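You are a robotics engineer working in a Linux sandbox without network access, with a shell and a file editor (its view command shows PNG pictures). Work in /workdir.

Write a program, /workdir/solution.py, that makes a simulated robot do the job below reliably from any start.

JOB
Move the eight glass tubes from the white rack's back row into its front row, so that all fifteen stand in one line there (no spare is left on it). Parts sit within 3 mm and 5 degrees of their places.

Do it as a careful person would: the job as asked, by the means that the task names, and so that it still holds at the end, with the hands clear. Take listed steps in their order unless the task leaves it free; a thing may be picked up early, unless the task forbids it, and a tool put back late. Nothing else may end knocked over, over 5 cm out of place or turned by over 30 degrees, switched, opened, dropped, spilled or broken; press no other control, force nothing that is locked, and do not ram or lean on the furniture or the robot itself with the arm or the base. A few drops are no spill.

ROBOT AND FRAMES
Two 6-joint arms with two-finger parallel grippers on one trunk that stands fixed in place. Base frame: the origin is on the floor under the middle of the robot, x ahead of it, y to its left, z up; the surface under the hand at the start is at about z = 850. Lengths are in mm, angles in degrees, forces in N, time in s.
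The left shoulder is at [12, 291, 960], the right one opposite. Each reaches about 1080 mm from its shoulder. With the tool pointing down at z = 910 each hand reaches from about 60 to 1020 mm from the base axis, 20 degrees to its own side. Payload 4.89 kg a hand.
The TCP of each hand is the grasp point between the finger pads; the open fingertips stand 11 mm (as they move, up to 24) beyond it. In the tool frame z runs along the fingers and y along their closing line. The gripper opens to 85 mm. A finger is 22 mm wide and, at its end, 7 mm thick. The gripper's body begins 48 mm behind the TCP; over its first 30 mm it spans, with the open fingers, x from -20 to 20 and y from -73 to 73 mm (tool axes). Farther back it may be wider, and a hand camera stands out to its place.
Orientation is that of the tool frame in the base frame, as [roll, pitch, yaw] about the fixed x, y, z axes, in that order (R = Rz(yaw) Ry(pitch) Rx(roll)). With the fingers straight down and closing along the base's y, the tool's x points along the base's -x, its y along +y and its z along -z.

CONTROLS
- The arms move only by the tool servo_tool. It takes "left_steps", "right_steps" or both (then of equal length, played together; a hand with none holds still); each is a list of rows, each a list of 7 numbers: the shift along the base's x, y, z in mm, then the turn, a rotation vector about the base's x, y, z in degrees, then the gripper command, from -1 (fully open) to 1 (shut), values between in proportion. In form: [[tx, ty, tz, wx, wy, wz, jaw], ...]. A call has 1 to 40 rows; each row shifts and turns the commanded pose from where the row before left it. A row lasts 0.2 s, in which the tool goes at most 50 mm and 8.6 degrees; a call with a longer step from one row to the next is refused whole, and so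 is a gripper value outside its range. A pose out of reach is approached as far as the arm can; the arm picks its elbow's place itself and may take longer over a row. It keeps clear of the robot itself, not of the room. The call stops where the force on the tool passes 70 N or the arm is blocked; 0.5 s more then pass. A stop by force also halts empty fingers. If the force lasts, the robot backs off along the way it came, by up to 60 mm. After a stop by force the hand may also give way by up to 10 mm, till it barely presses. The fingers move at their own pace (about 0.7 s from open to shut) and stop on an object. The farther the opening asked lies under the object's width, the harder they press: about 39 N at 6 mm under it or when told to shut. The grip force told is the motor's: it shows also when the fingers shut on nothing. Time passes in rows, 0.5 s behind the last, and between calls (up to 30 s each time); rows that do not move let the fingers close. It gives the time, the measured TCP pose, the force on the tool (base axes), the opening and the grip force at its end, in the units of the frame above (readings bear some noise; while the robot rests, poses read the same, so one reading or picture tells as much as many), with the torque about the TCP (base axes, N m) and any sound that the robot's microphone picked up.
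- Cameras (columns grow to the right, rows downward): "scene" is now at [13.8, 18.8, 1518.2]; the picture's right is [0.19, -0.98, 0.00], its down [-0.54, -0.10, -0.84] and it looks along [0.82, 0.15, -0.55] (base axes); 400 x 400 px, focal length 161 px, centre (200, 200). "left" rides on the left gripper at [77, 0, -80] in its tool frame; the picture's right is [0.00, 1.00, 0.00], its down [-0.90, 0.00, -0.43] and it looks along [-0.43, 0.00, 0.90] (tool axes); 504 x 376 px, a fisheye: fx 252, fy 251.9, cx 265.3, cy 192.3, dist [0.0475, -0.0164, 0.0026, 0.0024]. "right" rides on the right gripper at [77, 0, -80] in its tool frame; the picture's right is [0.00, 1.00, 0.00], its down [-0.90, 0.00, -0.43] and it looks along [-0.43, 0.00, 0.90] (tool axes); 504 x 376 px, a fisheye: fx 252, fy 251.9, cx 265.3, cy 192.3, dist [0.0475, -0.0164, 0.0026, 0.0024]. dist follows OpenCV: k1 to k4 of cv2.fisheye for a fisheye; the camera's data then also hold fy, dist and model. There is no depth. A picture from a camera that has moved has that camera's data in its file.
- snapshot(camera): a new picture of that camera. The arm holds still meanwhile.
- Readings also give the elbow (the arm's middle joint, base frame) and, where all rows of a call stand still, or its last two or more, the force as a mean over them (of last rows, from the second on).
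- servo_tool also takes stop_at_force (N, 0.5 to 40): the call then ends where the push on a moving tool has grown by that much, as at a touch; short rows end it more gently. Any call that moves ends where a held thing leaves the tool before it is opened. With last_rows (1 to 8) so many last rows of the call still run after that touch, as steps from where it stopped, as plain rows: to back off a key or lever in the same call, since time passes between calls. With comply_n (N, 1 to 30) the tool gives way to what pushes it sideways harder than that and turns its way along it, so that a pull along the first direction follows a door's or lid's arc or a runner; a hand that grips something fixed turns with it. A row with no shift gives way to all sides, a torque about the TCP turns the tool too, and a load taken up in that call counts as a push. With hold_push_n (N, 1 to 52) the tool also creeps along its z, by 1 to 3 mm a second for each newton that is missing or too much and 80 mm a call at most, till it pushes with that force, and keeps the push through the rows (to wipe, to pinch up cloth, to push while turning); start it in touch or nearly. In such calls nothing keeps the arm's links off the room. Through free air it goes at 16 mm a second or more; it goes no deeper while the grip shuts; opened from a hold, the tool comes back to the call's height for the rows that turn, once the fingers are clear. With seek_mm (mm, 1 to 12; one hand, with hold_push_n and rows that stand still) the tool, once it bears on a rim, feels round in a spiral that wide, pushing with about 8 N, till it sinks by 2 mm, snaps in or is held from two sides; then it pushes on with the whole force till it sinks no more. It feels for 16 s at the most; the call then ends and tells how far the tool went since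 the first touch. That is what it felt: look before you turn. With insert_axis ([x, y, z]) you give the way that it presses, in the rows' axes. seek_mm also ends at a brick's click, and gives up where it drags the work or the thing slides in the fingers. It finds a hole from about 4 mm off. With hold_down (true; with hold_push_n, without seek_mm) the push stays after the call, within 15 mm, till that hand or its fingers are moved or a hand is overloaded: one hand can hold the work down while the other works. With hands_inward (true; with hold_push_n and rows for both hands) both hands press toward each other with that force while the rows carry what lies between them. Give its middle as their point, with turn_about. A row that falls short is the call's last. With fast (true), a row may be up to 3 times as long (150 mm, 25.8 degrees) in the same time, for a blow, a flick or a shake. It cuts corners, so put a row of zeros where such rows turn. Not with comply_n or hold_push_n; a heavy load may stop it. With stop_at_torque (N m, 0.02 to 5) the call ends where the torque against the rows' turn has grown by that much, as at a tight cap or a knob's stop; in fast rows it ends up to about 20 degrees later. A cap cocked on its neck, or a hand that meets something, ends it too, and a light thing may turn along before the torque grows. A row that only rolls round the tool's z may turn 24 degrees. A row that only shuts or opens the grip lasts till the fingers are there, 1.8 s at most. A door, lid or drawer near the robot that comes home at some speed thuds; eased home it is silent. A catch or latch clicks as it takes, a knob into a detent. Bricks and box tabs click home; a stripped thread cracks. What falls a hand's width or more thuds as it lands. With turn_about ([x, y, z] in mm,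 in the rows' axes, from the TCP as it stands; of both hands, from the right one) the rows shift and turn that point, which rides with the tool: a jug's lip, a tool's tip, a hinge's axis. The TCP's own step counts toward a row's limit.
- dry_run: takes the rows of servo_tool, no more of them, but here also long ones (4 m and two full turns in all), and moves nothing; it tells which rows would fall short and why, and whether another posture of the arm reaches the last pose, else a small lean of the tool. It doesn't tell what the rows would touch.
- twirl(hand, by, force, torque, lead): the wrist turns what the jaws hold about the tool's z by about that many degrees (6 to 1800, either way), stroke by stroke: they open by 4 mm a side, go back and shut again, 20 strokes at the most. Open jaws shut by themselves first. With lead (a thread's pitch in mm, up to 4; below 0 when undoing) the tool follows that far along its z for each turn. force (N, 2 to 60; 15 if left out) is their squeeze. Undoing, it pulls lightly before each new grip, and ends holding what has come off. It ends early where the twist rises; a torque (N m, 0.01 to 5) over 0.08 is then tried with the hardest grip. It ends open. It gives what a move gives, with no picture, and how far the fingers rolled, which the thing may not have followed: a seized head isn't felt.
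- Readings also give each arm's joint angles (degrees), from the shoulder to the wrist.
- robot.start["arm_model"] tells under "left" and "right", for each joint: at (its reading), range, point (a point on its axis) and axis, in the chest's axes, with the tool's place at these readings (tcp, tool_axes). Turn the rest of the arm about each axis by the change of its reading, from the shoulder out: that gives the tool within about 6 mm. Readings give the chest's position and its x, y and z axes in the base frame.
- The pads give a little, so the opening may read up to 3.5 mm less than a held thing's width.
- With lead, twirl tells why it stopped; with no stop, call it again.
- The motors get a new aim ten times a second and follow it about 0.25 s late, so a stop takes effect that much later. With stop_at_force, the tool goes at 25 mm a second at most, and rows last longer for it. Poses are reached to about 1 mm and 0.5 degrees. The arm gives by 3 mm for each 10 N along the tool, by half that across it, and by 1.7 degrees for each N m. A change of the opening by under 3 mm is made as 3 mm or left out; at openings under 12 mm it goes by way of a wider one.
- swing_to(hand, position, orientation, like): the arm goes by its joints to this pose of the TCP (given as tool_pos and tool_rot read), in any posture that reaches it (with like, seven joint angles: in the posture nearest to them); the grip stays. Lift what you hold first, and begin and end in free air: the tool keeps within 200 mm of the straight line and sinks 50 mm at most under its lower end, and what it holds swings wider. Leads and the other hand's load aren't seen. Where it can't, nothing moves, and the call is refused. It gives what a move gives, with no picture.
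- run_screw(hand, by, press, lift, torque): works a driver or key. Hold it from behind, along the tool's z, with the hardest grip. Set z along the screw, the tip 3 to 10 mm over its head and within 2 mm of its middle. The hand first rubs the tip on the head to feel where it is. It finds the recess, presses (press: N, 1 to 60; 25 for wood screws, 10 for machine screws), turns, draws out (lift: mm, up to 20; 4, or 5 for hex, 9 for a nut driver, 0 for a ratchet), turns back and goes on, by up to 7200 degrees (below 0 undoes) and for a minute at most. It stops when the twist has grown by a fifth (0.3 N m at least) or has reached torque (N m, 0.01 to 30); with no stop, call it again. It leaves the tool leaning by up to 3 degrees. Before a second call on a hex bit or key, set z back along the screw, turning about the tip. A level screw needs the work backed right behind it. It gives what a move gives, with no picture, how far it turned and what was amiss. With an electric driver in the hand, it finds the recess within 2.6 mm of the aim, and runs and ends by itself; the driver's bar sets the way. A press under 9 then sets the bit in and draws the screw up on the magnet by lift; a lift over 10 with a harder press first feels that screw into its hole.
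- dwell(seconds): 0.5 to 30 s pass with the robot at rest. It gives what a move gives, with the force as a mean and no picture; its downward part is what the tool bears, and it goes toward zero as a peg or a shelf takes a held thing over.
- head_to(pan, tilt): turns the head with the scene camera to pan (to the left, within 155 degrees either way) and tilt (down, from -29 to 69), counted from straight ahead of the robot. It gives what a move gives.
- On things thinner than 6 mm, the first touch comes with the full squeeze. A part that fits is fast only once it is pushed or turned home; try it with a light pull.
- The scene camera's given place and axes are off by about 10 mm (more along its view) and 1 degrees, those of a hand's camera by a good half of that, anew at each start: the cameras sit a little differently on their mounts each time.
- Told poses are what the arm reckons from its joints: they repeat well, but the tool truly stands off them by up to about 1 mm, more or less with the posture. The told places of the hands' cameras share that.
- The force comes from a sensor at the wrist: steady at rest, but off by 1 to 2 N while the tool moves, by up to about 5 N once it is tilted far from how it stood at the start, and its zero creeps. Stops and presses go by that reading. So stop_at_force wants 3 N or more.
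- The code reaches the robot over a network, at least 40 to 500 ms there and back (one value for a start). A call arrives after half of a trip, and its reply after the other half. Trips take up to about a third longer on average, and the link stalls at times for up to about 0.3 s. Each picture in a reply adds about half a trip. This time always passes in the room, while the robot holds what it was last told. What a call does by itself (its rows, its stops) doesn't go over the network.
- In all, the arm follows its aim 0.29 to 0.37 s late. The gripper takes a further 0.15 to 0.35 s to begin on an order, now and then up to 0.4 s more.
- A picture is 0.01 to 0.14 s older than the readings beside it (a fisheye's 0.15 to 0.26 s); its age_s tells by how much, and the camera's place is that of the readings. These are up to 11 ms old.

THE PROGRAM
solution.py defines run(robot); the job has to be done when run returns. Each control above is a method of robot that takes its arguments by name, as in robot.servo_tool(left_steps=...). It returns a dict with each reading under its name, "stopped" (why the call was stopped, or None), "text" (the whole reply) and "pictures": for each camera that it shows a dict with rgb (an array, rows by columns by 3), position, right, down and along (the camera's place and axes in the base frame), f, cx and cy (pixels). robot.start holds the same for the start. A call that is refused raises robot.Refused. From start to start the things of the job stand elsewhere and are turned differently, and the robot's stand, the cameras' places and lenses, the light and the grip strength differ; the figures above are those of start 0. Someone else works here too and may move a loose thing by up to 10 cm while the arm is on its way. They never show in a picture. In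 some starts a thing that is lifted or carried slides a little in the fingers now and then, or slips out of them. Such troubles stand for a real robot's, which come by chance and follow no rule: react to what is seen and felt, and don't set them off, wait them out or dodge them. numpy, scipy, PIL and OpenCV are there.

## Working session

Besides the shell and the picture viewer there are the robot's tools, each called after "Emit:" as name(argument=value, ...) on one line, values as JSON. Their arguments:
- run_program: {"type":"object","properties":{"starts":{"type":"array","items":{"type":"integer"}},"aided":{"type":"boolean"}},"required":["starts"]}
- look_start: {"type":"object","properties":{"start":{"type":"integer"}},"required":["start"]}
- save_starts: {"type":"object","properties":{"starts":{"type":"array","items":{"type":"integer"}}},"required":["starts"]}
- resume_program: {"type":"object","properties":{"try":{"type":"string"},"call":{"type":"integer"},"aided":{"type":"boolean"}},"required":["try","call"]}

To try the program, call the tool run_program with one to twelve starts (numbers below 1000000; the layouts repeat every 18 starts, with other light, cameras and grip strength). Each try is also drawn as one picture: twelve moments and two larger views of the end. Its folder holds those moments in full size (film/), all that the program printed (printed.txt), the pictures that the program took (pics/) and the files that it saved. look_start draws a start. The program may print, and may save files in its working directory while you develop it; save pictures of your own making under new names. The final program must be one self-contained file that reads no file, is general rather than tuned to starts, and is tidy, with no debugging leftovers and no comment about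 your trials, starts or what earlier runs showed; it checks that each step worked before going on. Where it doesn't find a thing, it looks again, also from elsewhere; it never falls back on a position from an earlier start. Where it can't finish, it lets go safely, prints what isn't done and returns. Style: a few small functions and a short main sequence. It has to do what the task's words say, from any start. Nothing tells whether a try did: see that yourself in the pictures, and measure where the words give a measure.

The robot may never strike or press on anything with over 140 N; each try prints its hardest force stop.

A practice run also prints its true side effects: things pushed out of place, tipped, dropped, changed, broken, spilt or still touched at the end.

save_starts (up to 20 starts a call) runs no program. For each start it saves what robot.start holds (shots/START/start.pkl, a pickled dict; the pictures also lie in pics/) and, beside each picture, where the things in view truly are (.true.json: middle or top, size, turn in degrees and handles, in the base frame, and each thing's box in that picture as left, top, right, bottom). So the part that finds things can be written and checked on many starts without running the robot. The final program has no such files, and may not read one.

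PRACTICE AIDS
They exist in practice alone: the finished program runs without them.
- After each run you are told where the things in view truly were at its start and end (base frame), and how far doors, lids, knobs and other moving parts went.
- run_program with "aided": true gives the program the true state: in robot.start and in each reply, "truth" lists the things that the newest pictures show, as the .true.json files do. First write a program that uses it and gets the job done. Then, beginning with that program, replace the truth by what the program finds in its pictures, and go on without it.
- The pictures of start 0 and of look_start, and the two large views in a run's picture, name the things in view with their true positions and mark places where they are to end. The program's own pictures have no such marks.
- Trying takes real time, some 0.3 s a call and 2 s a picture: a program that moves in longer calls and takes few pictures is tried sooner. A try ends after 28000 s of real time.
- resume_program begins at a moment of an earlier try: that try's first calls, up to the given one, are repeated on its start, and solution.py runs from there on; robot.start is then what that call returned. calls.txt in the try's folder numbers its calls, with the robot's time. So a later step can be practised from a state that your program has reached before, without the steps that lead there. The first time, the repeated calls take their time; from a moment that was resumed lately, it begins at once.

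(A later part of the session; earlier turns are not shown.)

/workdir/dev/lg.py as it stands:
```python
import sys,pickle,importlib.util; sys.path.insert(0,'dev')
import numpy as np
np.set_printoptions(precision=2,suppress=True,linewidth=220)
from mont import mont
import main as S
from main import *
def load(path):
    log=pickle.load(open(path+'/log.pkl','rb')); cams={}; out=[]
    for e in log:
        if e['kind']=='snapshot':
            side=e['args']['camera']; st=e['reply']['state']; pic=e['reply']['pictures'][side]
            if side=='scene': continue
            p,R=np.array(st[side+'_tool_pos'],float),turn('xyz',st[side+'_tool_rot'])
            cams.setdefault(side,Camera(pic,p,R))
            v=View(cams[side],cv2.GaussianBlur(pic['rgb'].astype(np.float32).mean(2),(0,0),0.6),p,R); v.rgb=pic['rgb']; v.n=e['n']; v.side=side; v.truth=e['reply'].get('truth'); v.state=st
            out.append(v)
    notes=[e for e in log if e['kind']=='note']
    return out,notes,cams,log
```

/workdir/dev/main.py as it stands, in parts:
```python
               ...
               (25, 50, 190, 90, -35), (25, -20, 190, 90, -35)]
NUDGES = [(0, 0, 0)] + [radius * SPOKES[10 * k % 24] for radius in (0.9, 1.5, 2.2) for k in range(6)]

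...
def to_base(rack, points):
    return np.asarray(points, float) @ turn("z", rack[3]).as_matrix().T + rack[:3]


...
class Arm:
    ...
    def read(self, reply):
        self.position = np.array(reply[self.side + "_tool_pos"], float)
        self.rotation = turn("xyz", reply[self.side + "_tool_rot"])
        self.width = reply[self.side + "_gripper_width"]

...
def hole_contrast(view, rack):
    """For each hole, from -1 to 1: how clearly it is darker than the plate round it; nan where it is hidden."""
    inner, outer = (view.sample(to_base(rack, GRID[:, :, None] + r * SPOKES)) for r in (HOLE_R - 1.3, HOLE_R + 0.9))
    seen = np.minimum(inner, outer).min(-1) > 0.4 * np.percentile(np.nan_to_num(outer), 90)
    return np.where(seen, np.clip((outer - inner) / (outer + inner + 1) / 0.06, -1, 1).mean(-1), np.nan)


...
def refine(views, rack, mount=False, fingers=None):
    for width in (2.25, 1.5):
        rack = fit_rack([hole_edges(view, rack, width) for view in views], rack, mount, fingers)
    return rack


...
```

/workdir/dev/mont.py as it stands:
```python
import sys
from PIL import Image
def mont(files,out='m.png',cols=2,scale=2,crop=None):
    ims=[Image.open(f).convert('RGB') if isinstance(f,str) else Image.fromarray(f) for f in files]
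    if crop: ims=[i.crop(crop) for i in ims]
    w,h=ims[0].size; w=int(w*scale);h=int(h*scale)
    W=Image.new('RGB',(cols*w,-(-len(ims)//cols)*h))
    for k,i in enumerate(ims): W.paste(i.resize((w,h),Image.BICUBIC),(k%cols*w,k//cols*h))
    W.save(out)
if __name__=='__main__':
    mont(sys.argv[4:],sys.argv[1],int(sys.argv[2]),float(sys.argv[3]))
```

Emit:
run_program(starts=[110,109,123,119,118,117])

```text
start 110: the program ran to its end; ended at 304 s after 172 calls; force stops 0; side effects: none; picture: runs/012_start110/film.png
truly, at the start (base frame, mm): glass test tube middle [847.0, 6.0, 937.0], turned -90.0 degrees; glass test tube middle [847.0, -9.0, 937.0], turned -90.0 degrees; glass test tube middle [847.0, -24.0, 937.0], turned -90.0 degrees; glass test tube middle [847.0, -39.0, 937.0], turned -90.0 degrees; glass test tube middle [847.0, -54.0, 937.0], turned -90.0 degrees; glass test tube middle [847.0, -70.0, 937.0], turned -90.0 degrees; glass test tube middle [847.0, -85.0, 937.0], turned -90.0 degrees; glass test tube middle [847.0, -100.0, 937.0], turned -90.0 degrees; glass test tube middle [782.0, -192.0, 937.0], turned -90.0 degrees; glass test tube middle [782.0, -206.0, 937.0], turned -90.0 degrees; glass test tube middle [846.0, 368.0, 905.0], turned -64.0 degrees
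truly, at the end (base frame, mm): glass test tube middle [782.0, -99.0, 937.0], turned -90.0 degrees; glass test tube middle [781.0, -84.0, 937.0], turned -90.0 degrees; glass test tube middle [782.0, -68.0, 937.0], turned -89.0 degrees; glass test tube middle [782.0, -53.0, 937.0], turned -90.0 degrees; glass test tube middle [781.0, -39.0, 937.0], turned -89.0 degrees; glass test tube middle [781.0, -23.0, 937.0], turned -90.0 degrees; glass test tube middle [781.0, -7.0, 937.0], turned -90.0 degrees; glass test tube middle [780.0, 7.0, 937.0], turned -89.0 degrees; glass test tube middle [782.0, -114.0, 937.0], turned -90.0 degrees; glass test tube middle [782.0, -129.0, 937.0], turned -90.0 degrees; glass test tube middle [783.0, -144.0, 937.0], turned -90.0 degrees; glass test tube middle [783.0, -160.0, 937.0], turned -90.0 degrees; glass test tube middle [783.0, -175.0, 937.0], turned -90.0 degrees; glass test tube middle [783.0, -191.0, 937.0], turned -90.0 degrees; glass test tube middle [783.0, -205.0, 937.0], turned -90.0 degrees; glass test tube middle [823.0, 415.0, 905.0], turned -64.0 degrees
Done: all fifteen tubes stand in the front row.
pushes [1, 1, 1, 1, 1, 1, 1, 1] leans [25, 25, 25, 30, 30, 35, 35, 40] troubles 0

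start 109: the program ran to its end; ended at 299 s after 172 calls; force stops 0; side effects: none; picture: runs/012_start109/film.png
truly, at the start (base frame, mm): glass test tube middle [697.0, 56.0, 937.0], turned -90.0 degrees; glass test tube middle [697.0, 41.0, 937.0], turned -90.0 degrees; glass test tube middle [697.0, 26.0, 937.0], turned -90.0 degrees; glass test tube middle [697.0, 11.0, 937.0], turned -90.0 degrees; glass test tube middle [697.0, -4.0, 937.0], turned -90.0 degrees; glass test tube middle [697.0, -20.0, 937.0], turned -90.0 degrees; glass test tube middle [697.0, -35.0, 937.0], turned -90.0 degrees; glass test tube middle [697.0, -50.0, 937.0], turned -90.0 degrees; glass test tube middle [632.0, -65.0, 937.0], turned -90.0 degrees; glass test tube middle [632.0, -81.0, 937.0], turned -90.0 degrees; glass test tube middle [632.0, -96.0, 937.0], turned -90.0 degrees; glass test tube middle [632.0, -111.0, 937.0], turned -90.0 degrees; glass test tube middle [632.0, -126.0, 937.0], turned -90.0 degrees; glass test tube middle [632.0, -141.0, 937.0], turned -90.0 degrees; glass test tube middle [632.0, -156.0, 937.0], turned -90.0 degrees; glass test tube middle [685.0, 497.0, 905.0], turned -85.0 degrees
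truly, at the end (base frame, mm): glass test tube middle [631.0, -48.0, 937.0], turned -90.0 degrees; glass test tube middle [631.0, -33.0, 937.0], turned -90.0 degrees; glass test tube middle [632.0, -18.0, 937.0], turned -90.0 degrees; glass test tube middle [632.0, -3.0, 937.0], turned -90.0 degrees; glass test tube middle [631.0, 13.0, 937.0], turned -90.0 degrees; glass test tube middle [631.0, 28.0, 937.0], turned -90.0 degrees; glass test tube middle [631.0, 43.0, 937.0], turned -90.0 degrees; glass test tube middle [631.0, 58.0, 937.0], turned -89.0 degrees; glass test tube middle [632.0, -63.0, 937.0], turned -90.0 degrees; glass test tube middle [632.0, -79.0, 937.0], turned -90.0 degrees; glass test tube middle [632.0, -94.0, 937.0], turned -90.0 degrees; glass test tube middle [632.0, -109.0, 937.0], turned -90.0 degrees; glass test tube middle [633.0, -124.0, 937.0], turned -90.0 degrees; glass test tube middle [633.0, -139.0, 937.0], turned -90.0 degrees; glass test tube middle [633.0, -156.0, 937.0], turned -90.0 degrees; glass test tube middle [685.0, 497.0, 905.0], turned -85.0 degrees
Done: all fifteen tubes stand in the front row.
pushes [1, 1, 1, 1, 1, 1, 1, 1] leans [10, 10, 10, 10, 10, 10, 10, 10] troubles 0

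start 123: the program ran to its end; ended at 319 s after 192 calls; force stops 0; side effects: none; picture: runs/012_start123/film.png
truly, at the start (base frame, mm): glass test tube middle [847.0, 56.0, 937.0], turned -90.0 degrees; glass test tube middle [847.0, 41.0, 937.0], turned -90.0 degrees; glass test tube middle [847.0, 26.0, 937.0], turned -90.0 degrees; glass test tube middle [847.0, 11.0, 937.0], turned -90.0 degrees; glass test tube middle [847.0, -4.0, 937.0], turned -90.0 degrees; glass test tube middle [847.0, -20.0, 937.0], turned -90.0 degrees; glass test tube middle [782.0, -65.0, 937.0], turned -90.0 degrees; glass test tube middle [782.0, -96.0, 937.0], turned -90.0 degrees; glass test tube middle [782.0, -111.0, 937.0], turned -90.0 degrees; glass test tube middle [782.0, -126.0, 937.0], turned -90.0 degrees; glass test tube middle [782.0, -142.0, 937.0], turned -90.0 degrees; glass test tube middle [782.0, -156.0, 937.0], turned -90.0 degrees; glass test tube middle [798.0, 408.0, 905.0], turned -94.0 degrees; blank tube middle [769.0, 358.0, 905.0], turned -94.0 degrees; tube stopper middle [775.0, 437.0, 957.0], turned -94.0 degrees; sample tube middle [773.0, 410.0, 905.0], turned -94.0 degrees
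truly, at the end (base frame, mm): glass test tube middle [783.0, -48.0, 937.0], turned -91.0 degrees; glass test tube middle [782.0, -33.0, 937.0], turned -91.0 degrees; glass test tube middle [783.0, -18.0, 937.0], turned -90.0 degrees; glass test tube middle [783.0, -3.0, 937.0], turned -90.0 degrees; glass test tube middle [782.0, 13.0, 937.0], turned -90.0 degrees; glass test tube middle [783.0, 28.0, 937.0], turned -90.0 degrees; glass test tube middle [782.0, 43.0, 937.0], turned -90.0 degrees; glass test tube middle [782.0, 58.0, 937.0], turned -90.0 degrees; glass test tube middle [783.0, -63.0, 937.0], turned -90.0 degrees; glass test tube middle [783.0, -79.0, 937.0], turned -90.0 degrees; glass test tube middle [783.0, -94.0, 937.0], turned -90.0 degrees; glass test tube middle [783.0, -109.0, 937.0], turned -90.0 degrees; glass test tube middle [783.0, -124.0, 937.0], turned -90.0 degrees; glass test tube middle [783.0, -139.0, 937.0], turned -90.0 degrees; glass test tube middle [783.0, -156.0, 937.0], turned -90.0 degrees; glass test tube middle [798.0, 408.0, 905.0], turned -94.0 degrees
Done: all fifteen tubes stand in the front row.
pushes [1, 1, 1, 1, 1, 2, 10, 1] leans [15, 15, 20, 20, 25, 25, 30, 30] troubles 0

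start 119: the program ran to its end; ended at 319 s after 180 calls; force stops 0; side effects: none; picture: runs/012_start119/film.png
truly, at the start (base frame, mm): glass test tube middle [847.0, 56.0, 937.0], turned -90.0 degrees; glass test tube middle [847.0, 41.0, 937.0], turned -90.0 degrees; glass test tube middle [847.0, 26.0, 937.0], turned -90.0 degrees; glass test tube middle [847.0, 11.0, 937.0], turned -90.0 degrees; glass test tube middle [847.0, -4.0, 937.0], turned -90.0 degrees; glass test tube middle [847.0, -20.0, 937.0], turned -90.0 degrees; glass test tube middle [847.0, -35.0, 937.0], turned -90.0 degrees; glass test tube middle [847.0, -50.0, 937.0], turned -90.0 degrees; glass test tube middle [782.0, -65.0, 937.0], turned -90.0 degrees; glass test tube middle [782.0, -81.0, 937.0], turned -90.0 degrees; glass test tube middle [782.0, -96.0, 937.0], turned -90.0 degrees; glass test tube middle [782.0, -111.0, 937.0], turned -90.0 degrees; glass test tube middle [782.0, -126.0, 937.0], turned -90.0 degrees; glass test tube middle [782.0, -142.0, 937.0], turned -90.0 degrees; glass test tube middle [782.0, -156.0, 937.0], turned -90.0 degrees; glass test tube middle [870.0, 431.0, 905.0], turned -95.0 degrees
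truly, at the end (base frame, mm): glass test tube middle [782.0, -50.0, 937.0], turned -90.0 degrees; glass test tube middle [782.0, -35.0, 937.0], turned -90.0 degrees; glass test tube middle [781.0, -20.0, 937.0], turned -90.0 degrees; glass test tube middle [781.0, -5.0, 937.0], turned -89.0 degrees; glass test tube middle [782.0, 11.0, 937.0], turned -90.0 degrees; glass test tube middle [782.0, 26.0, 937.0], turned -90.0 degrees; glass test tube middle [781.0, 41.0, 937.0], turned -90.0 degrees; glass test tube middle [782.0, 56.0, 937.0], turned -90.0 degrees; glass test tube middle [782.0, -65.0, 937.0], turned -90.0 degrees; glass test tube middle [782.0, -81.0, 937.0], turned -90.0 degrees; glass test tube middle [782.0, -96.0, 937.0], turned -90.0 degrees; glass test tube middle [782.0, -111.0, 937.0], turned -90.0 degrees; glass test tube middle [782.0, -126.0, 937.0], turned -90.0 degrees; glass test tube middle [782.0, -141.0, 937.0], turned -90.0 degrees; glass test tube middle [782.0, -157.0, 937.0], turned -90.0 degrees; glass test tube middle [875.0, 483.0, 905.0], turned -95.0 degrees
Done: all fifteen tubes stand in the front row.
pushes [1, 1, 1, 3, 1, 2, 1, 2] leans [15, 15, 20, 20, 25, 25, 30, 30] troubles 0

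start 118: the program ran to its end; ended at 358 s after 182 calls; force stops 0; side effects: none; picture: runs/012_start118/film.png
truly, at the start (base frame, mm): glass test tube middle [847.0, 157.0, 937.0], turned -90.0 degrees; glass test tube middle [847.0, 141.0, 937.0], turned -90.0 degrees; glass test tube middle [847.0, 126.0, 937.0], turned -90.0 degrees; glass test tube middle [847.0, 111.0, 937.0], turned -90.0 degrees; glass test tube middle [847.0, 96.0, 937.0], turned -90.0 degrees; glass test tube middle [847.0, 80.0, 937.0], turned -90.0 degrees; glass test tube middle [847.0, 65.0, 937.0], turned -90.0 degrees; glass test tube middle [782.0, 5.0, 937.0], turned -90.0 degrees; glass test tube middle [782.0, -11.0, 937.0], turned -90.0 degrees; glass test tube middle [782.0, -26.0, 937.0], turned -90.0 degrees; glass test tube middle [782.0, -41.0, 937.0], turned -90.0 degrees; glass test tube middle [783.0, -56.0, 937.0], turned -90.0 degrees; glass test tube middle [875.0, 524.0, 905.0], turned -106.0 degrees
truly, at the end (base frame, mm): glass test tube middle [782.0, 51.0, 937.0], turned -90.0 degrees; glass test tube middle [782.0, 66.0, 937.0], turned -90.0 degrees; glass test tube middle [782.0, 81.0, 937.0], turned -90.0 degrees; glass test tube middle [782.0, 97.0, 937.0], turned -89.0 degrees; glass test tube middle [782.0, 112.0, 937.0], turned -89.0 degrees; glass test tube middle [780.0, 127.0, 937.0], turned -90.0 degrees; glass test tube middle [780.0, 142.0, 937.0], turned -90.0 degrees; glass test tube middle [781.0, 157.0, 937.0], turned -90.0 degrees; glass test tube middle [782.0, 36.0, 937.0], turned -90.0 degrees; glass test tube middle [782.0, 20.0, 937.0], turned -90.0 degrees; glass test tube middle [783.0, 5.0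, 937.0], turned -90.0 degrees; glass test tube middle [783.0, -10.0, 937.0], turned -90.0 degrees; glass test tube middle [783.0, -25.0, 937.0], turned -90.0 degrees; glass test tube middle [783.0, -41.0, 937.0], turned -90.0 degrees; glass test tube middle [783.0, -56.0, 937.0], turned -90.0 degrees; glass test tube middle [875.0, 524.0, 905.0], turned -106.0 degrees
Done: all fifteen tubes stand in the front row.
pushes [1, 1, 2, 2, 1, 4, 1, 1] leans [10, 10, 10, 10, 10, 10, 10, 15] troubles 0

start 117: the program ran to its end; ended at 344 s after 178 calls; force stops 0; side effects: none; picture: runs/012_start117/film.png
truly, at the start (base frame, mm): glass test tube middle [847.0, 206.0, 937.0], turned -90.0 degrees; glass test tube middle [847.0, 191.0, 937.0], turned -90.0 degrees; glass test tube middle [847.0, 176.0, 937.0], turned -90.0 degrees; glass test tube middle [847.0, 161.0, 937.0], turned -90.0 degrees; glass test tube middle [782.0, 85.0, 937.0], turned -90.0 degrees; glass test tube middle [782.0, 69.0, 937.0], turned -90.0 degrees; glass test tube middle [782.0, 54.0, 937.0], turned -90.0 degrees; glass test tube middle [782.0, 39.0, 937.0], turned -90.0 degrees; glass test tube middle [782.0, 24.0, 937.0], turned -90.0 degrees; glass test tube middle [782.0, 8.0, 937.0], turned -90.0 degrees; glass test tube middle [783.0, -6.0, 937.0], turned -90.0 degrees; glass test tube middle [877.0, 578.0, 905.0], turned -88.0 degrees
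truly, at the end (base frame, mm): glass test tube middle [782.0, 101.0, 937.0], turned -90.0 degrees; glass test tube middle [782.0, 116.0, 937.0], turned -90.0 degrees; glass test tube middle [782.0, 131.0, 937.0], turned -90.0 degrees; glass test tube middle [781.0, 146.0, 937.0], turned -90.0 degrees; glass test tube middle [780.0, 162.0, 937.0], turned -90.0 degrees; glass test tube middle [781.0, 176.0, 937.0], turned -90.0 degrees; glass test tube middle [781.0, 192.0, 937.0], turned -90.0 degrees; glass test tube middle [781.0, 207.0, 937.0], turned -89.0 degrees; glass test tube middle [782.0, 86.0, 937.0], turned -90.0 degrees; glass test tube middle [782.0, 70.0, 937.0], turned -90.0 degrees; glass test tube middle [782.0, 55.0, 937.0], turned -90.0 degrees; glass test tube middle [782.0, 40.0, 937.0], turned -90.0 degrees; glass test tube middle [782.0, 25.0, 937.0], turned -90.0 degrees; glass test tube middle [782.0, 10.0, 937.0], turned -90.0 degrees; glass test tube middle [783.0, -6.0, 937.0], turned -90.0 degrees; glass test tube middle [875.0, 630.0, 905.0], turned -88.0 degrees
Done: all fifteen tubes stand in the front row.
pushes [1, 4, 1, 1, 1, 1, 1, 1] leans [10, 10, 10, 10, 10, 10, 10, 10] troubles 0
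```

View /workdir/runs/012_start110/film.png

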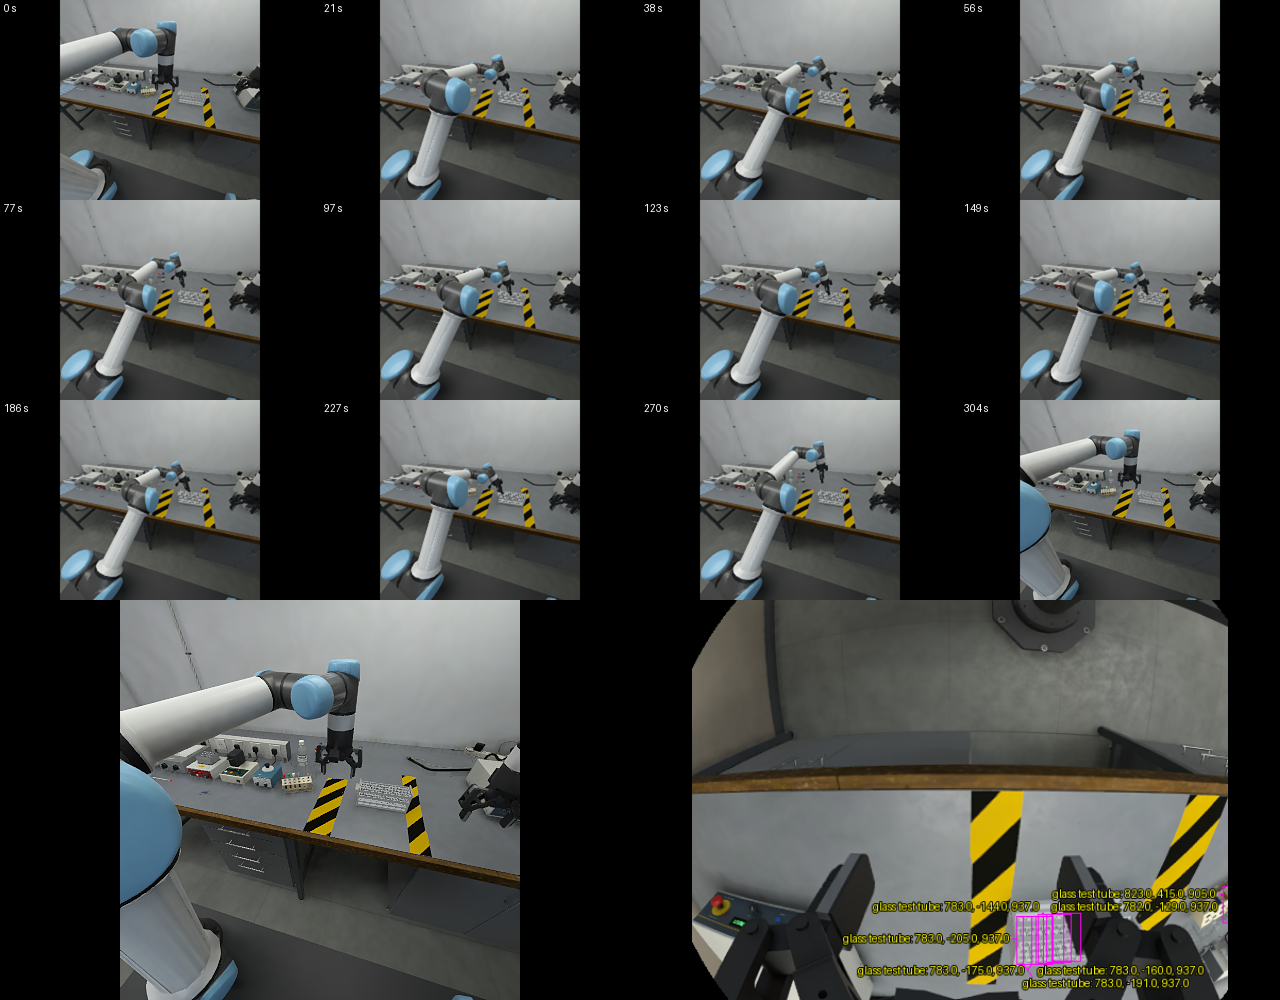

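```bash
cd /workdir && grep -E "lower|track|aim_at|pick" runs/012_start123/notes.txt | tail -32 | cut -c1-170; python3 - <<'E'
import pickle,glob,numpy as np
c=[];n=[]
for p in sorted(glob.glob('runs/012_*')):
    L=[e for e in pickle.load(open(p+'/log.pkl','rb')) if e['kind']=='note']
    S=[e for e in L if e['tag']=='shows_rack']
    print(p,'contrast min %.2f n min %d'%(min(e['c'] for e in S),min(e['n'] for e in S)),'search',[(e['margin'],round(float(e['score']),2)) for e in L if e['tag']=='search_rack'][:8])
E
```

```text
[102] track moved=[ 0.03 -0.08  0.   -0.03] 
[104] track moved=[ 0.08 -0.12  0.   -0.01] 
[106] lower gap=-0.3 off=[ 0.09 -0.12] width=25.6 held=False 
[109] pick hole=(3, 5) lean=25 width=11.6 
[111] track moved=[ 0.04  0.35  0.   -0.02] 
[111] aim_at hole=(0, 2) width=11.6 
[113] lower gap=59.1 off=[-0.17 -0.25] width=11.6 held=True 
[115] lower gap=0.6 off=[ 0.03 -0.24] width=11.6 held=True 
[119] track moved=[-0.09  0.15  0.   -0.14] 
[121] track moved=[ 0.19 -0.29  0.    0.08] 
[123] lower gap=-0.28 off=[-0.23 -0.41] width=25.6 held=False 
[126] pick hole=(3, 6) lean=30 width=11.6 
[128] track moved=[-0.05  0.33  0.    0.09] 
[128] aim_at hole=(0, 1) width=11.6 
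[130] lower gap=58.82 off=[ 0.15 -0.15] width=11.6 held=True 
[132] lower gap=58.82 off=[-0.05  0.06] width=11.6 held=True 
[134] lower gap=59.02 off=[ 0.32 -0.2 ] width=11.6 held=True 
[136] lower gap=58.92 off=[-0.1   0.44] width=11.6 held=True 
[138] lower gap=58.72 off=[ 0.04 -1.15] width=11.6 held=True 
[140] lower gap=58.72 off=[0.3  0.93] width=11.6 held=True 
[142] lower gap=58.92 off=[-0.93 -0.59] width=11.6 held=True 
[144] lower gap=58.72 off=[-0.15  0.56] width=11.6 held=True 
[146] lower gap=58.62 off=[ 0.94 -0.1 ] width=11.6 held=True 
[148] lower gap=-0.18 off=[-0.5   0.66] width=11.6 held=True 
[152] track moved=[ 0.16  1.22  0.   -0.24] 
[154] track moved=[ 0.36 -0.1   0.    0.03] 
[156] lower gap=0.42 off=[-0.34  0.01] width=25.6 held=False 
[159] pick hole=(3, 7) lean=30 width=11.6 
[161] track moved=[-0.36 -0.18  0.   -0.02] 
[161] aim_at hole=(0, 0) width=11.6 
[163] lower gap=0.22 off=[0.37 0.09] width=11.6 held=True 
[167] track moved=[-0.3 -0.1  0.  -0.1] 
runs/012_start109 contrast min 0.65 n min 13 search [(220, 0.15), (60, 0.19), (60, 0.19), (7, 0.15), (7, 0.18), (7, 0.19), (7, 0.16), (7, 0.15)]
runs/012_start110 contrast min 0.69 n min 19 search [(220, 0.15), (60, 0.19), (60, 0.2), (7, 0.17), (7, 0.18), (7, 0.21), (7, 0.16), (7, 0.14)]
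runs/012_start117 contrast min 0.48 n min 9 search [(220, 0.14), (60, 0.2), (60, 0.21), (7, 0.12), (7, 0.19), (7, 0.2), (7, 0.17), (7, 0.15)]
runs/012_start118 contrast min 0.65 n min 11 search [(220, 0.12), (60, 0.19), (60, 0.19), (7, 0.16), (7, 0.2), (7, 0.2), (7, 0.16), (7, 0.12)]
runs/012_start119 contrast min 0.71 n min 11 search [(220, 0.16), (60, 0.2), (60, 0.2), (7, 0.16), (7, 0.17), (7, 0.19), (7, 0.16), (7, 0.15)]
runs/012_start123 contrast min 0.70 n min 13 search [(220, 0.16), (60, 0.2), (60, 0.21), (7, 0.2), (7, 0.19), (7, 0.21), (7, 0.17), (7, 0.14)]
```

```bash
cd /workdir && ls runs/012_start110/film runs/012_start110/pics | head -40; python3 - <<'E'
import cv2,glob,numpy as np
rows=[]
for s in (110,119,117):
    fs=sorted(glob.glob(f'runs/012_start{s}/film/*'))
    ims=[cv2.imread(f) for f in fs]
    print([ (f.split('/')[-1],i.shape) for f,i in zip(fs,ims)][:3])
    h=ims[0].shape[0]; k=h/400
    pick=[ims[i] for i in (0,1,2,4,11)]
    rows.append(np.hstack([cv2.resize(i[int(110*k):int(230*k),int(110*k):int(260*k)],(300,240),interpolation=cv2.INTER_CUBIC) for i in pick]))
cv2.imwrite('m.png',np.vstack(rows))
E
```

```text
runs/012_start110/film:
00_0s.png
01_21s.png
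02_38s.png
03_56s.png
04_77s.png
05_97s.png
06_123s.png
07_149s.png
08_186s.png
09_227s.png
10_270s.png
11_304s.png

runs/012_start110/pics:
000_left.json
000_left.png
000_right.json
000_right.png
000_scene.json
000_scene.png
008_left.json
008_left.png
011_left.json
011_left.png
013_left.json
013_left.png
016_left.json
016_left.png
018_left.json
018_left.png
021_left.json
021_left.png
026_left.json
026_left.png
029_left.json
029_left.png
034_left.json
034_left.png
037_left.json
[('00_0s.png', (400, 640, 3)), ('01_21s.png', (400, 640, 3)), ('02_38s.png', (400, 640, 3))]
[('00_0s.png', (400, 640, 3)), ('01_16s.png', (400, 640, 3)), ('02_39s.png', (400, 640, 3))]
[('00_0s.png', (400, 640, 3)), ('01_18s.png', (400, 640, 3)), ('02_43s.png', (400, 640, 3))]
```

View /workdir/m.png

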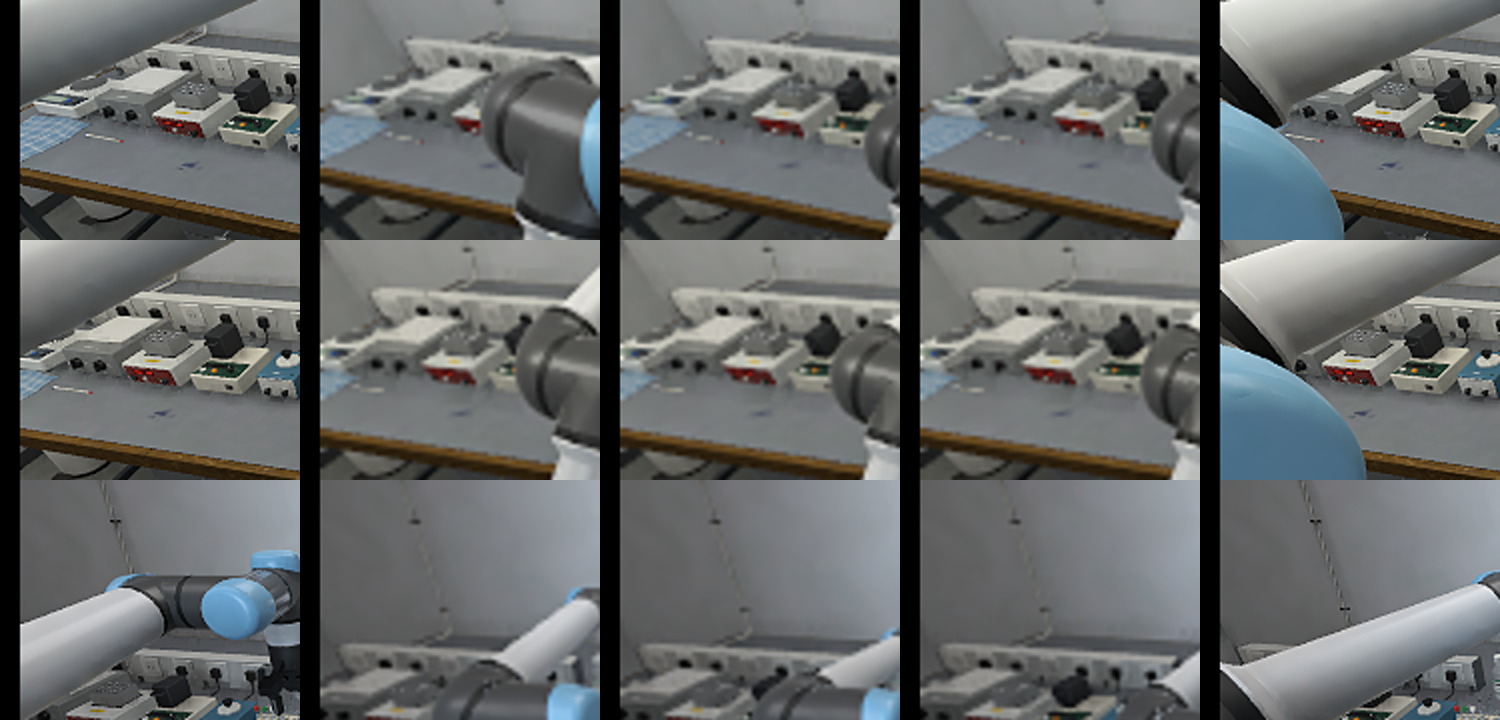

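```bash
cd /workdir && python3 - <<'E'
import cv2,glob,numpy as np
rows=[]
for s,(x,y) in ((110,(250,140)),(119,(240,140)),(117,(215,170))):
    fs=sorted(glob.glob(f'runs/012_start{s}/film/*'))
    ims=[cv2.imread(f) for f in fs]
    rows.append(np.hstack([cv2.resize(i[y:y+80,x:x+110],(660,480),interpolation=cv2.INTER_CUBIC) for i in (ims[0],ims[-1])]))
cv2.imwrite('m.png',np.vstack(rows))
E
```

```text
(no output)
```

View /workdir/m.png

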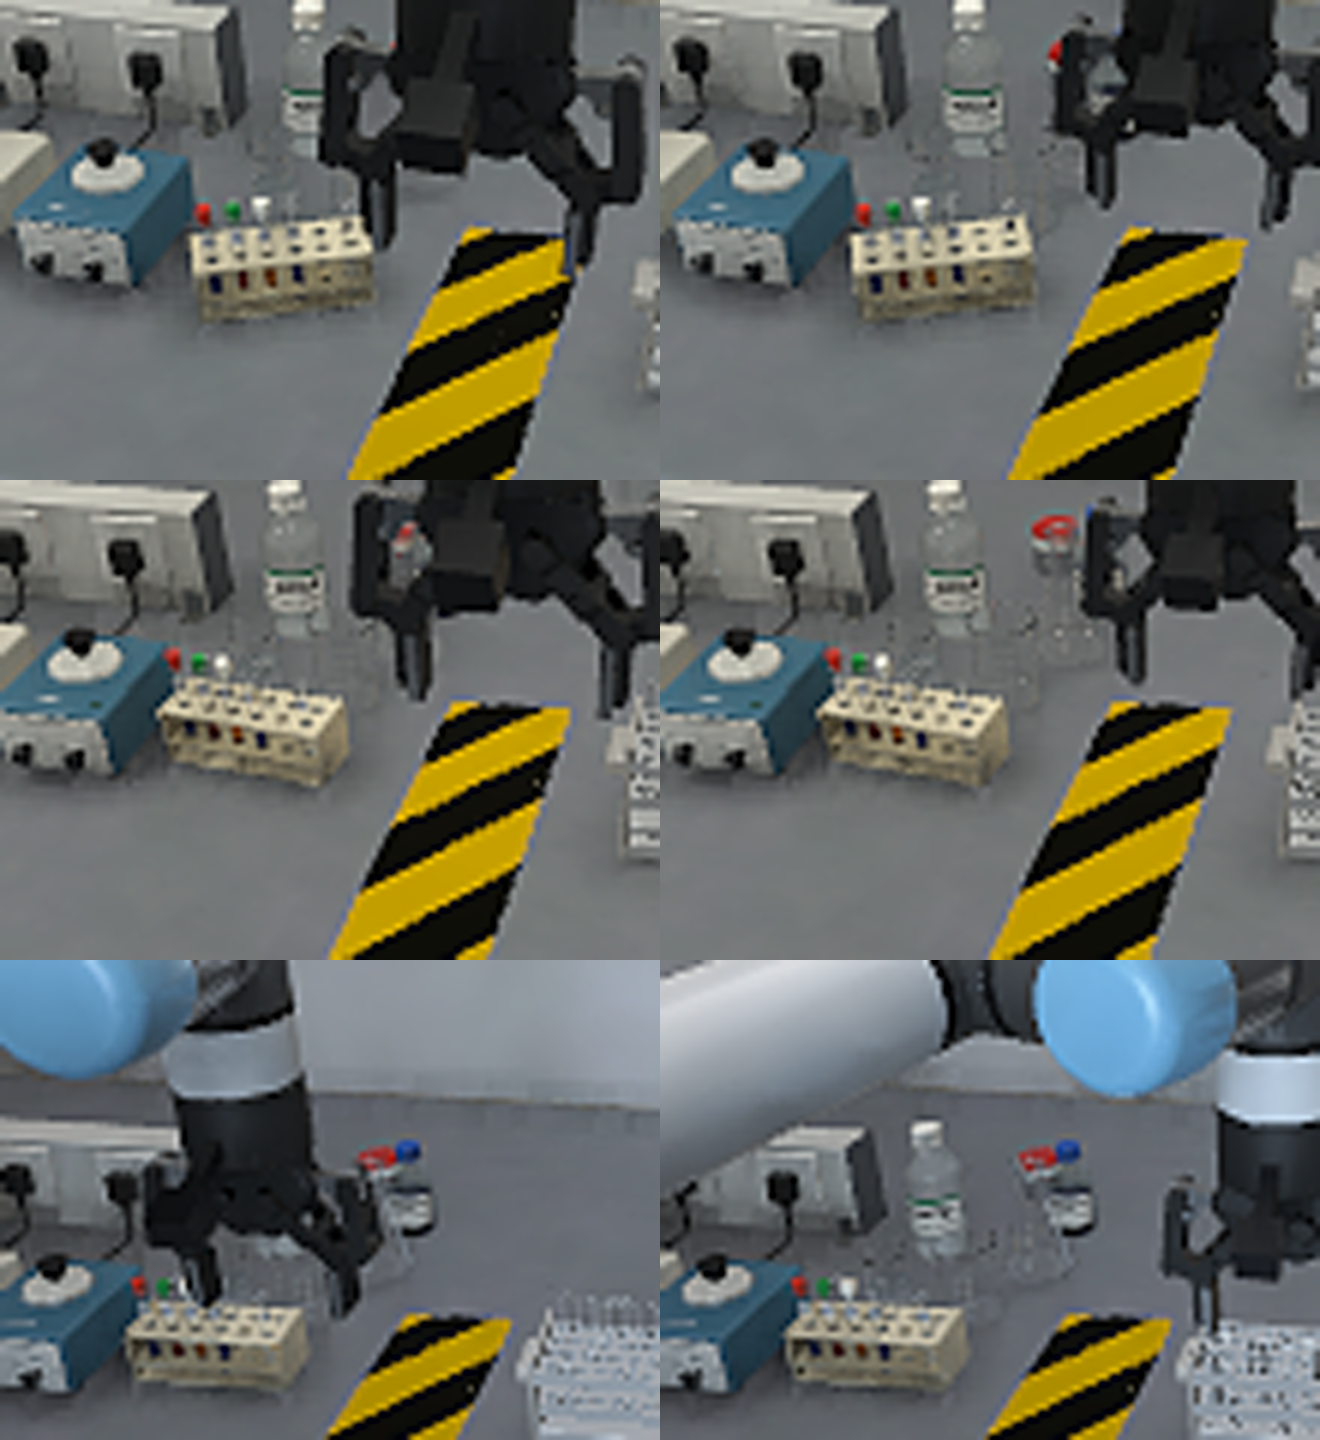

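```bash
cd /workdir && python3 - <<'E'
s=open('dev/main.py').read()
old=s[s.index('NUDGES = '):s.index('\n',s.index('NUDGES = '))]
s=s.replace(old,'NUDGES = [(0, 0, 0)] + [0.6 * np.sqrt(k) * np.array([np.sin(2.4 * k), np.cos(2.4 * k), 0]) for k in range(2, 25)]')
open('dev/main.py','w').write(s)
E
cat > dev/inject.py <<'E'

# ---- fault injection: wrong beliefs about the rack's pose, a tube gripped too high, a tube let go early
_N = dict(pick=0, aim=0)
_AIM = {1: (0, 15.2, 0, 0), 3: (-21.66, 0, 0, 0), 4: (-60, 70, 0, 15), 6: (3, -4, 0, 0), 7: (0, 30.4, 0, 0), 8: (-21.66, 45.6, 0, 0)}
_PICK = {2: (0, 15.2, 0, 0), 5: (-43.3, 0, 0, 0), 8: (4, 3, 0, 2)}
_pick0, _aim0 = pick, aim_at
def pick(arm, rack, grip, hole):
    _N['pick'] += 1
    if _N['pick'] in _PICK: rack = rack + _PICK[_N['pick']]; print('inject pick', _PICK[_N['pick']])
    if _N['pick'] == 4:
        grip.height += 8; r = _pick0(arm, rack, grip, hole); grip.height -= 8; print('inject slide'); return r
    return _pick0(arm, rack, grip, hole)
def aim_at(arm, rack, grip, hole):
    _N['aim'] += 1
    d = _AIM.get(_N['aim'], (0, 0, 0, 0)); r = _aim0(arm, rack + d, grip, hole)
    if any(d): print('inject aim', d, 'found off by', r - rack)
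    return r
E
cat dev/main.py dev/debug.py dev/inject.py > solution.py && python3 -c "import solution"
```

```text
(no output)
```

Emit:
run_program(starts=[110,109,117], aided=true)

```text
start 110: the program ran to its end; ended at 602 s after 354 calls; force stops 0; side effects: none; picture: runs/013_start110/film.png
truly, at the start (base frame, mm): glass test tube middle [847.0, 6.0, 937.0], turned -90.0 degrees; glass test tube middle [847.0, -9.0, 937.0], turned -90.0 degrees; glass test tube middle [847.0, -24.0, 937.0], turned -90.0 degrees; glass test tube middle [847.0, -39.0, 937.0], turned -90.0 degrees; glass test tube middle [847.0, -54.0, 937.0], turned -90.0 degrees; glass test tube middle [847.0, -70.0, 937.0], turned -90.0 degrees; glass test tube middle [847.0, -85.0, 937.0], turned -90.0 degrees; glass test tube middle [847.0, -100.0, 937.0], turned -90.0 degrees; glass test tube middle [782.0, -192.0, 937.0], turned -90.0 degrees; glass test tube middle [782.0, -206.0, 937.0], turned -90.0 degrees; glass test tube middle [846.0, 368.0, 905.0], turned -64.0 degrees
truly, at the end (base frame, mm): glass test tube middle [782.0, -99.0, 937.0], turned -90.0 degrees; glass test tube middle [781.0, -84.0, 937.0], turned -89.0 degrees; glass test tube middle [782.0, -69.0, 937.0], turned -90.0 degrees; glass test tube middle [782.0, -54.0, 937.0], turned -90.0 degrees; glass test tube middle [781.0, -39.0, 937.0], turned -89.0 degrees; glass test tube middle [781.0, -23.0, 937.0], turned -89.0 degrees; glass test tube middle [781.0, -9.0, 937.0], turned -89.0 degrees; glass test tube middle [781.0, 7.0, 937.0], turned -89.0 degrees; glass test tube middle [782.0, -115.0, 937.0], turned -90.0 degrees; glass test tube middle [781.0, -130.0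, 937.0], turned -90.0 degrees; glass test tube middle [781.0, -145.0, 937.0], turned -90.0 degrees; glass test tube middle [781.0, -160.0, 937.0], turned -90.0 degrees; glass test tube middle [781.0, -175.0, 937.0], turned -90.0 degrees; glass test tube middle [781.0, -191.0, 937.0], turned -90.0 degrees; glass test tube middle [782.0, -206.0, 937.0], turned -90.0 degrees; glass test tube middle [823.0, 415.0, 905.0], turned -64.0 degrees
inject pick (0, 15.2, 0, 0)
Looking again, since the fingers met something on their way to the tube.
inject aim (-21.66, 0, 0, 0) found off by [-0.16  0.31  0.    0.05]
inject slide
inject aim (-60, 70, 0, 15) found off by [-0.07  0.21  0.    0.  ]
inject pick (-43.3, 0, 0, 0)
Looking again, since the rack has moved.
inject aim (3, -4, 0, 0) found off by [-0.14 -0.15  0.   -0.  ]
inject pick (4, 3, 0, 2)
Looking again, since the rack has moved.
inject aim (0, 30.4, 0, 0) found off by [-0.06 31.01  0.   -0.04]
Looking again, since there is no tube between the fingers.
inject aim (-21.66, 45.6, 0, 0) found off by [ 0.25  0.2   0.   -0.05]
Done: all fifteen tubes stand in the front row.
pushes [1, 1, 1, 1, 1, 1, 1, 1, 1] leans [25, 25, 25, 30, 30, 35, 10, 35, 40] troubles 5

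start 109: the program ran to its end; ended at 792 s after 475 calls; force stops 0; side effects: none; picture: runs/013_start109/film.png
truly, at the start (base frame, mm): glass test tube middle [697.0, 56.0, 937.0], turned -90.0 degrees; glass test tube middle [697.0, 41.0, 937.0], turned -90.0 degrees; glass test tube middle [697.0, 26.0, 937.0], turned -90.0 degrees; glass test tube middle [697.0, 11.0, 937.0], turned -90.0 degrees; glass test tube middle [697.0, -4.0, 937.0], turned -90.0 degrees; glass test tube middle [697.0, -20.0, 937.0], turned -90.0 degrees; glass test tube middle [697.0, -35.0, 937.0], turned -90.0 degrees; glass test tube middle [697.0, -50.0, 937.0], turned -90.0 degrees; glass test tube middle [632.0, -65.0, 937.0], turned -90.0 degrees; glass test tube middle [632.0, -81.0, 937.0], turned -90.0 degrees; glass test tube middle [632.0, -96.0, 937.0], turned -90.0 degrees; glass test tube middle [632.0, -111.0, 937.0], turned -90.0 degrees; glass test tube middle [632.0, -126.0, 937.0], turned -90.0 degrees; glass test tube middle [632.0, -141.0, 937.0], turned -90.0 degrees; glass test tube middle [632.0, -156.0, 937.0], turned -90.0 degrees; glass test tube middle [685.0, 497.0, 905.0], turned -85.0 degrees
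truly, at the end (base frame, mm): glass test tube middle [629.0, -48.0, 937.0], turned -89.0 degrees; glass test tube middle [630.0, -34.0, 937.0], turned -89.0 degrees; glass test tube middle [630.0, -18.0, 937.0], turned -89.0 degrees; glass test tube middle [629.0, -3.0, 937.0], turned -90.0 degrees; glass test tube middle [629.0, 13.0, 937.0], turned -90.0 degrees; glass test tube middle [629.0, 28.0, 937.0], turned -90.0 degrees; glass test tube middle [629.0, 43.0, 937.0], turned -89.0 degrees; glass test tube middle [629.0, 58.0, 937.0], turned -89.0 degrees; glass test tube middle [629.0, -64.0, 937.0], turned -90.0 degrees; glass test tube middle [629.0, -80.0, 937.0], turned -90.0 degrees; glass test tube middle [631.0, -94.0, 937.0], turned -90.0 degrees; glass test tube middle [631.0, -109.0, 937.0], turned -89.0 degrees; glass test tube middle [631.0, -124.0, 937.0], turned -89.0 degrees; glass test tube middle [631.0, -140.0, 937.0], turned -89.0 degrees; glass test tube middle [632.0, -155.0, 937.0], turned -89.0 degrees; glass test tube middle [685.0, 497.0, 905.0], turned -85.0 degrees
inject aim (0, 15.2, 0, 0) found off by [-0.38 15.3   0.    0.03]
inject pick (0, 15.2, 0, 0)
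Looking again, since the fingers met something on their way to the tube.
inject slide
inject aim (-21.66, 0, 0, 0) found off by [-0.58 61.51  0.    0.06]
inject pick (-43.3, 0, 0, 0)
Looking again, since the rack has moved.
inject aim (-60, 70, 0, 15) found off by [-0.06 91.32  0.    0.05]
Looking again, since the tube is not seen in its hole.
inject pick (4, 3, 0, 2)
inject aim (3, -4, 0, 0) found off by [-1.35 45.03  0.   -0.57]
Looking again, since the fingers met something on their way to the tube.
inject aim (0, 30.4, 0, 0) found off by [-0.85 30.05  0.    0.12]
Looking again, since there is no tube between the fingers.
inject aim (-21.66, 45.6, 0, 0) found off by [-0.39 45.4   0.    0.01]
Looking again, since the fingers met something on their way to the tube.
Done: all fifteen tubes stand in the front row.
pushes [1, 1, 1, 4, 1, 2, 1, 2, 1, 1, 1, 1, 1, 1] leans [10, 10, 10, 10, 10, 10, 10, 10, 10, 10, 10, 10, 10, 10] troubles 6

start 117: the program ran to its end; ended at 620 s after 331 calls; force stops 0; side effects: none; picture: runs/013_start117/film.png
truly, at the start (base frame, mm): glass test tube middle [847.0, 206.0, 937.0], turned -90.0 degrees; glass test tube middle [847.0, 191.0, 937.0], turned -90.0 degrees; glass test tube middle [847.0, 176.0, 937.0], turned -90.0 degrees; glass test tube middle [847.0, 161.0, 937.0], turned -90.0 degrees; glass test tube middle [782.0, 85.0, 937.0], turned -90.0 degrees; glass test tube middle [782.0, 69.0, 937.0], turned -90.0 degrees; glass test tube middle [782.0, 54.0, 937.0], turned -90.0 degrees; glass test tube middle [782.0, 39.0, 937.0], turned -90.0 degrees; glass test tube middle [782.0, 24.0, 937.0], turned -90.0 degrees; glass test tube middle [782.0, 8.0, 937.0], turned -90.0 degrees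; glass test tube middle [783.0, -6.0, 937.0], turned -90.0 degrees; glass test tube middle [877.0, 578.0, 905.0], turned -88.0 degrees
truly, at the end (base frame, mm): glass test tube middle [781.0, 99.0, 937.0], turned -90.0 degrees; glass test tube middle [781.0, 115.0, 937.0], turned -90.0 degrees; glass test tube middle [781.0, 129.0, 937.0], turned -89.0 degrees; glass test tube middle [780.0, 144.0, 937.0], turned -89.0 degrees; glass test tube middle [781.0, 160.0, 937.0], turned -90.0 degrees; glass test tube middle [779.0, 176.0, 937.0], turned -90.0 degrees; glass test tube middle [779.0, 191.0, 937.0], turned -90.0 degrees; glass test tube middle [780.0, 206.0, 937.0], turned -90.0 degrees; glass test tube middle [781.0, 84.0, 937.0], turned -90.0 degrees; glass test tube middle [781.0, 69.0, 937.0], turned -90.0 degrees; glass test tube middle [782.0, 54.0, 937.0], turned -90.0 degrees; glass test tube middle [782.0, 39.0, 937.0], turned -90.0 degrees; glass test tube middle [782.0, 24.0, 937.0], turned -90.0 degrees; glass test tube middle [782.0, 8.0, 937.0], turned -90.0 degrees; glass test tube middle [782.0, -7.0, 937.0], turned -90.0 degrees; glass test tube middle [875.0, 630.0, 905.0], turned -88.0 degrees
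inject aim (0, 15.2, 0, 0) found off by [ 0.3  14.83  0.    0.11]
inject pick (0, 15.2, 0, 0)
Looking again, since the fingers met something on their way to the tube.
inject slide
inject aim (-21.66, 0, 0, 0) found off by [-0.13 -0.14  0.    0.02]
inject pick (-43.3, 0, 0, 0)
Looking again, since the rack has moved.
inject aim (-60, 70, 0, 15) found off by [ 0.18 -0.06  0.    0.1 ]
inject pick (4, 3, 0, 2)
inject aim (3, -4, 0, 0) found off by [-1.94 -0.86  0.   -1.58]
inject aim (0, 30.4, 0, 0) found off by [-0.06 30.72  0.    0.13]
Looking again, since there is no tube between the fingers.
inject aim (-21.66, 45.6, 0, 0) found off by [-0.2   0.14  0.    0.04]
Done: all fifteen tubes stand in the front row.
pushes [1, 2, 1, 1, 1, 5, 1, 1, 2, 1] leans [10, 10, 10, 10, 10, 10, 10, 10, 10, 10] troubles 3
```

```bash
cd /workdir && grep -E "aim_at|pick|trouble" runs/013_start110/notes.txt | cut -c1-110 | tail -14; cat > dev/t11.py <<'E'
import sys,glob,warnings; sys.path.insert(0,'dev'); warnings.simplefilter('ignore')
from lg import *
out=[]
for path in sorted(glob.glob('runs/012_*')):
    views,notes,cams,log=load(path); byn={v.n:v for v in views}
    sv=[e for e in notes if e['tag']=='survey'][0]; cams['left'].error=sv['error']; rack=sv['rack']
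    for i,e in enumerate(notes):
        if e['tag']=='track':
            v=byn[e['n0']]; rack=refine([v],rack); held=v.state['left_gripper_width']<14
            col=7-(v.position[1]-rack[1])/15.2
            ext=np.array([[np.nan_to_num(hole_contrast(v,np.r_[to_base(rack,[0,k*15.2,0]),rack[3]])-0.3).sum() for k in range(-4,5)]])[0]
            out.append((path[-3:],held,col,ext-ext[4]))
pickle.dump(out,open('dev/t11.pkl','wb'))
for held in (False,True):
    for lo,hi in ((-9,-1),(-1,1),(1,3),(3,5),(5,9)):
        a=np.array([o[3] for o in out if o[1]==held and lo<=o[2]<hi])
        if len(a): print(held,lo,hi,len(a),'max',a.max(0).round(1),'med',np.median(a,0).round(1))
E
python3 dev/t11.py
```

```text
[173] pick hole=(3, 3) lean=30 width=11.5  | tube-tip [  0.04  -1.19 -27.28] tilt 1
[175] aim_at hole=(0, 4) width=11.5  | tube-tip [ -0.02  -0.4  -28.12] tilt 1
[188] pick hole=(3, 4) lean=30 width=11.5  | tube-tip [ -0.12   0.1  -27.22] tilt 1
[197] aim_at hole=(0, 3) width=11.5  | tube-tip [  0.48   0.33 -27.47] tilt 0
[205] trouble what=the rack has moved 
[238] pick hole=(3, 5) lean=35 width=11.5  | tube-tip [ -0.07   0.37 -28.54] tilt 1
[240] aim_at hole=(0, 2) width=11.5  | tube-tip [  0.17   0.63 -28.72] tilt 1
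[251] trouble what=there is no tube between the fingers 
[284] pick hole=(0, 0) lean=10 width=11.5  | tube-tip [ -0.15  -1.99 -35.27] tilt 1
[293] aim_at hole=(0, 2) width=11.5  | tube-tip [  0.22  -2.43 -34.86] tilt 1
[306] pick hole=(3, 6) lean=35 width=11.5  | tube-tip [ -0.16   1.3  -27.69] tilt 0
[308] aim_at hole=(0, 1) width=11.5  | tube-tip [ -0.3    0.97 -28.41] tilt 0
[321] pick hole=(3, 7) lean=40 width=11.5  | tube-tip [ -0.51   0.56 -34.44] tilt 1
[323] aim_at hole=(0, 0) width=11.5  | tube-tip [  0.35   0.73 -35.12] tilt 0
False -9 -1 1 max [-9.8 -6.4 -2.6  1.4  0.  -1.3 -2.6 -4.6 -6.2] med [-9.8 -6.4 -2.6  1.4  0.  -1.3 -2.6 -4.6 -6.2]
False -1 1 23 max [-8.6 -5.9 -2.8  0.6  0.  -0.3 -1.6 -2.5 -3.4] med [-10.9  -8.6  -5.1  -2.5   0.   -0.8  -2.9  -4.   -5.9]
False 1 3 24 max [-9.  -5.9 -3.5 -1.4  0.   0.3 -1.1 -1.8 -2.8] med [-11.9  -8.5  -4.9  -2.3   0.   -1.6  -3.9  -5.3  -6.9]
False 3 5 27 max [-7.5 -5.  -3.3 -1.3  0.  -1.1 -1.8 -2.4 -3.6] med [-9.8 -6.9 -4.2 -2.1  0.  -1.9 -3.6 -4.6 -5.7]
False 5 9 21 max [-5.9 -3.6 -0.4 -0.2  0.  -0.5 -1.1 -1.7 -3. ] med [-7.6 -5.2 -3.3 -1.2  0.  -1.3 -2.1 -3.4 -5. ]
True -1 1 12 max [-8.1 -6.1 -3.3 -1.   0.   0.2 -1.1 -1.5 -3.3] med [-10.6  -8.4  -5.6  -2.6   0.   -0.6  -2.9  -3.6  -5.6]
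True 1 3 12 max [-7.7 -5.3 -3.1 -0.8  0.  -0.2 -1.9 -3.3 -4.6] med [-9.6 -6.6 -4.3 -2.   0.  -0.9 -2.7 -4.2 -5.6]
True 3 5 12 max [-5.9 -3.6 -1.9 -1.2  0.  -0.5 -2.  -3.  -3.9] med [-7.6 -5.3 -3.6 -1.8  0.  -1.4 -3.4 -5.3 -6.7]
True 5 9 12 max [-2.9 -2.8 -1.2  0.2  0.  -0.8 -1.7 -2.7 -3.7] med [-7.1 -4.6 -3.7 -1.   0.  -2.  -3.8 -5.4 -7. ]
```

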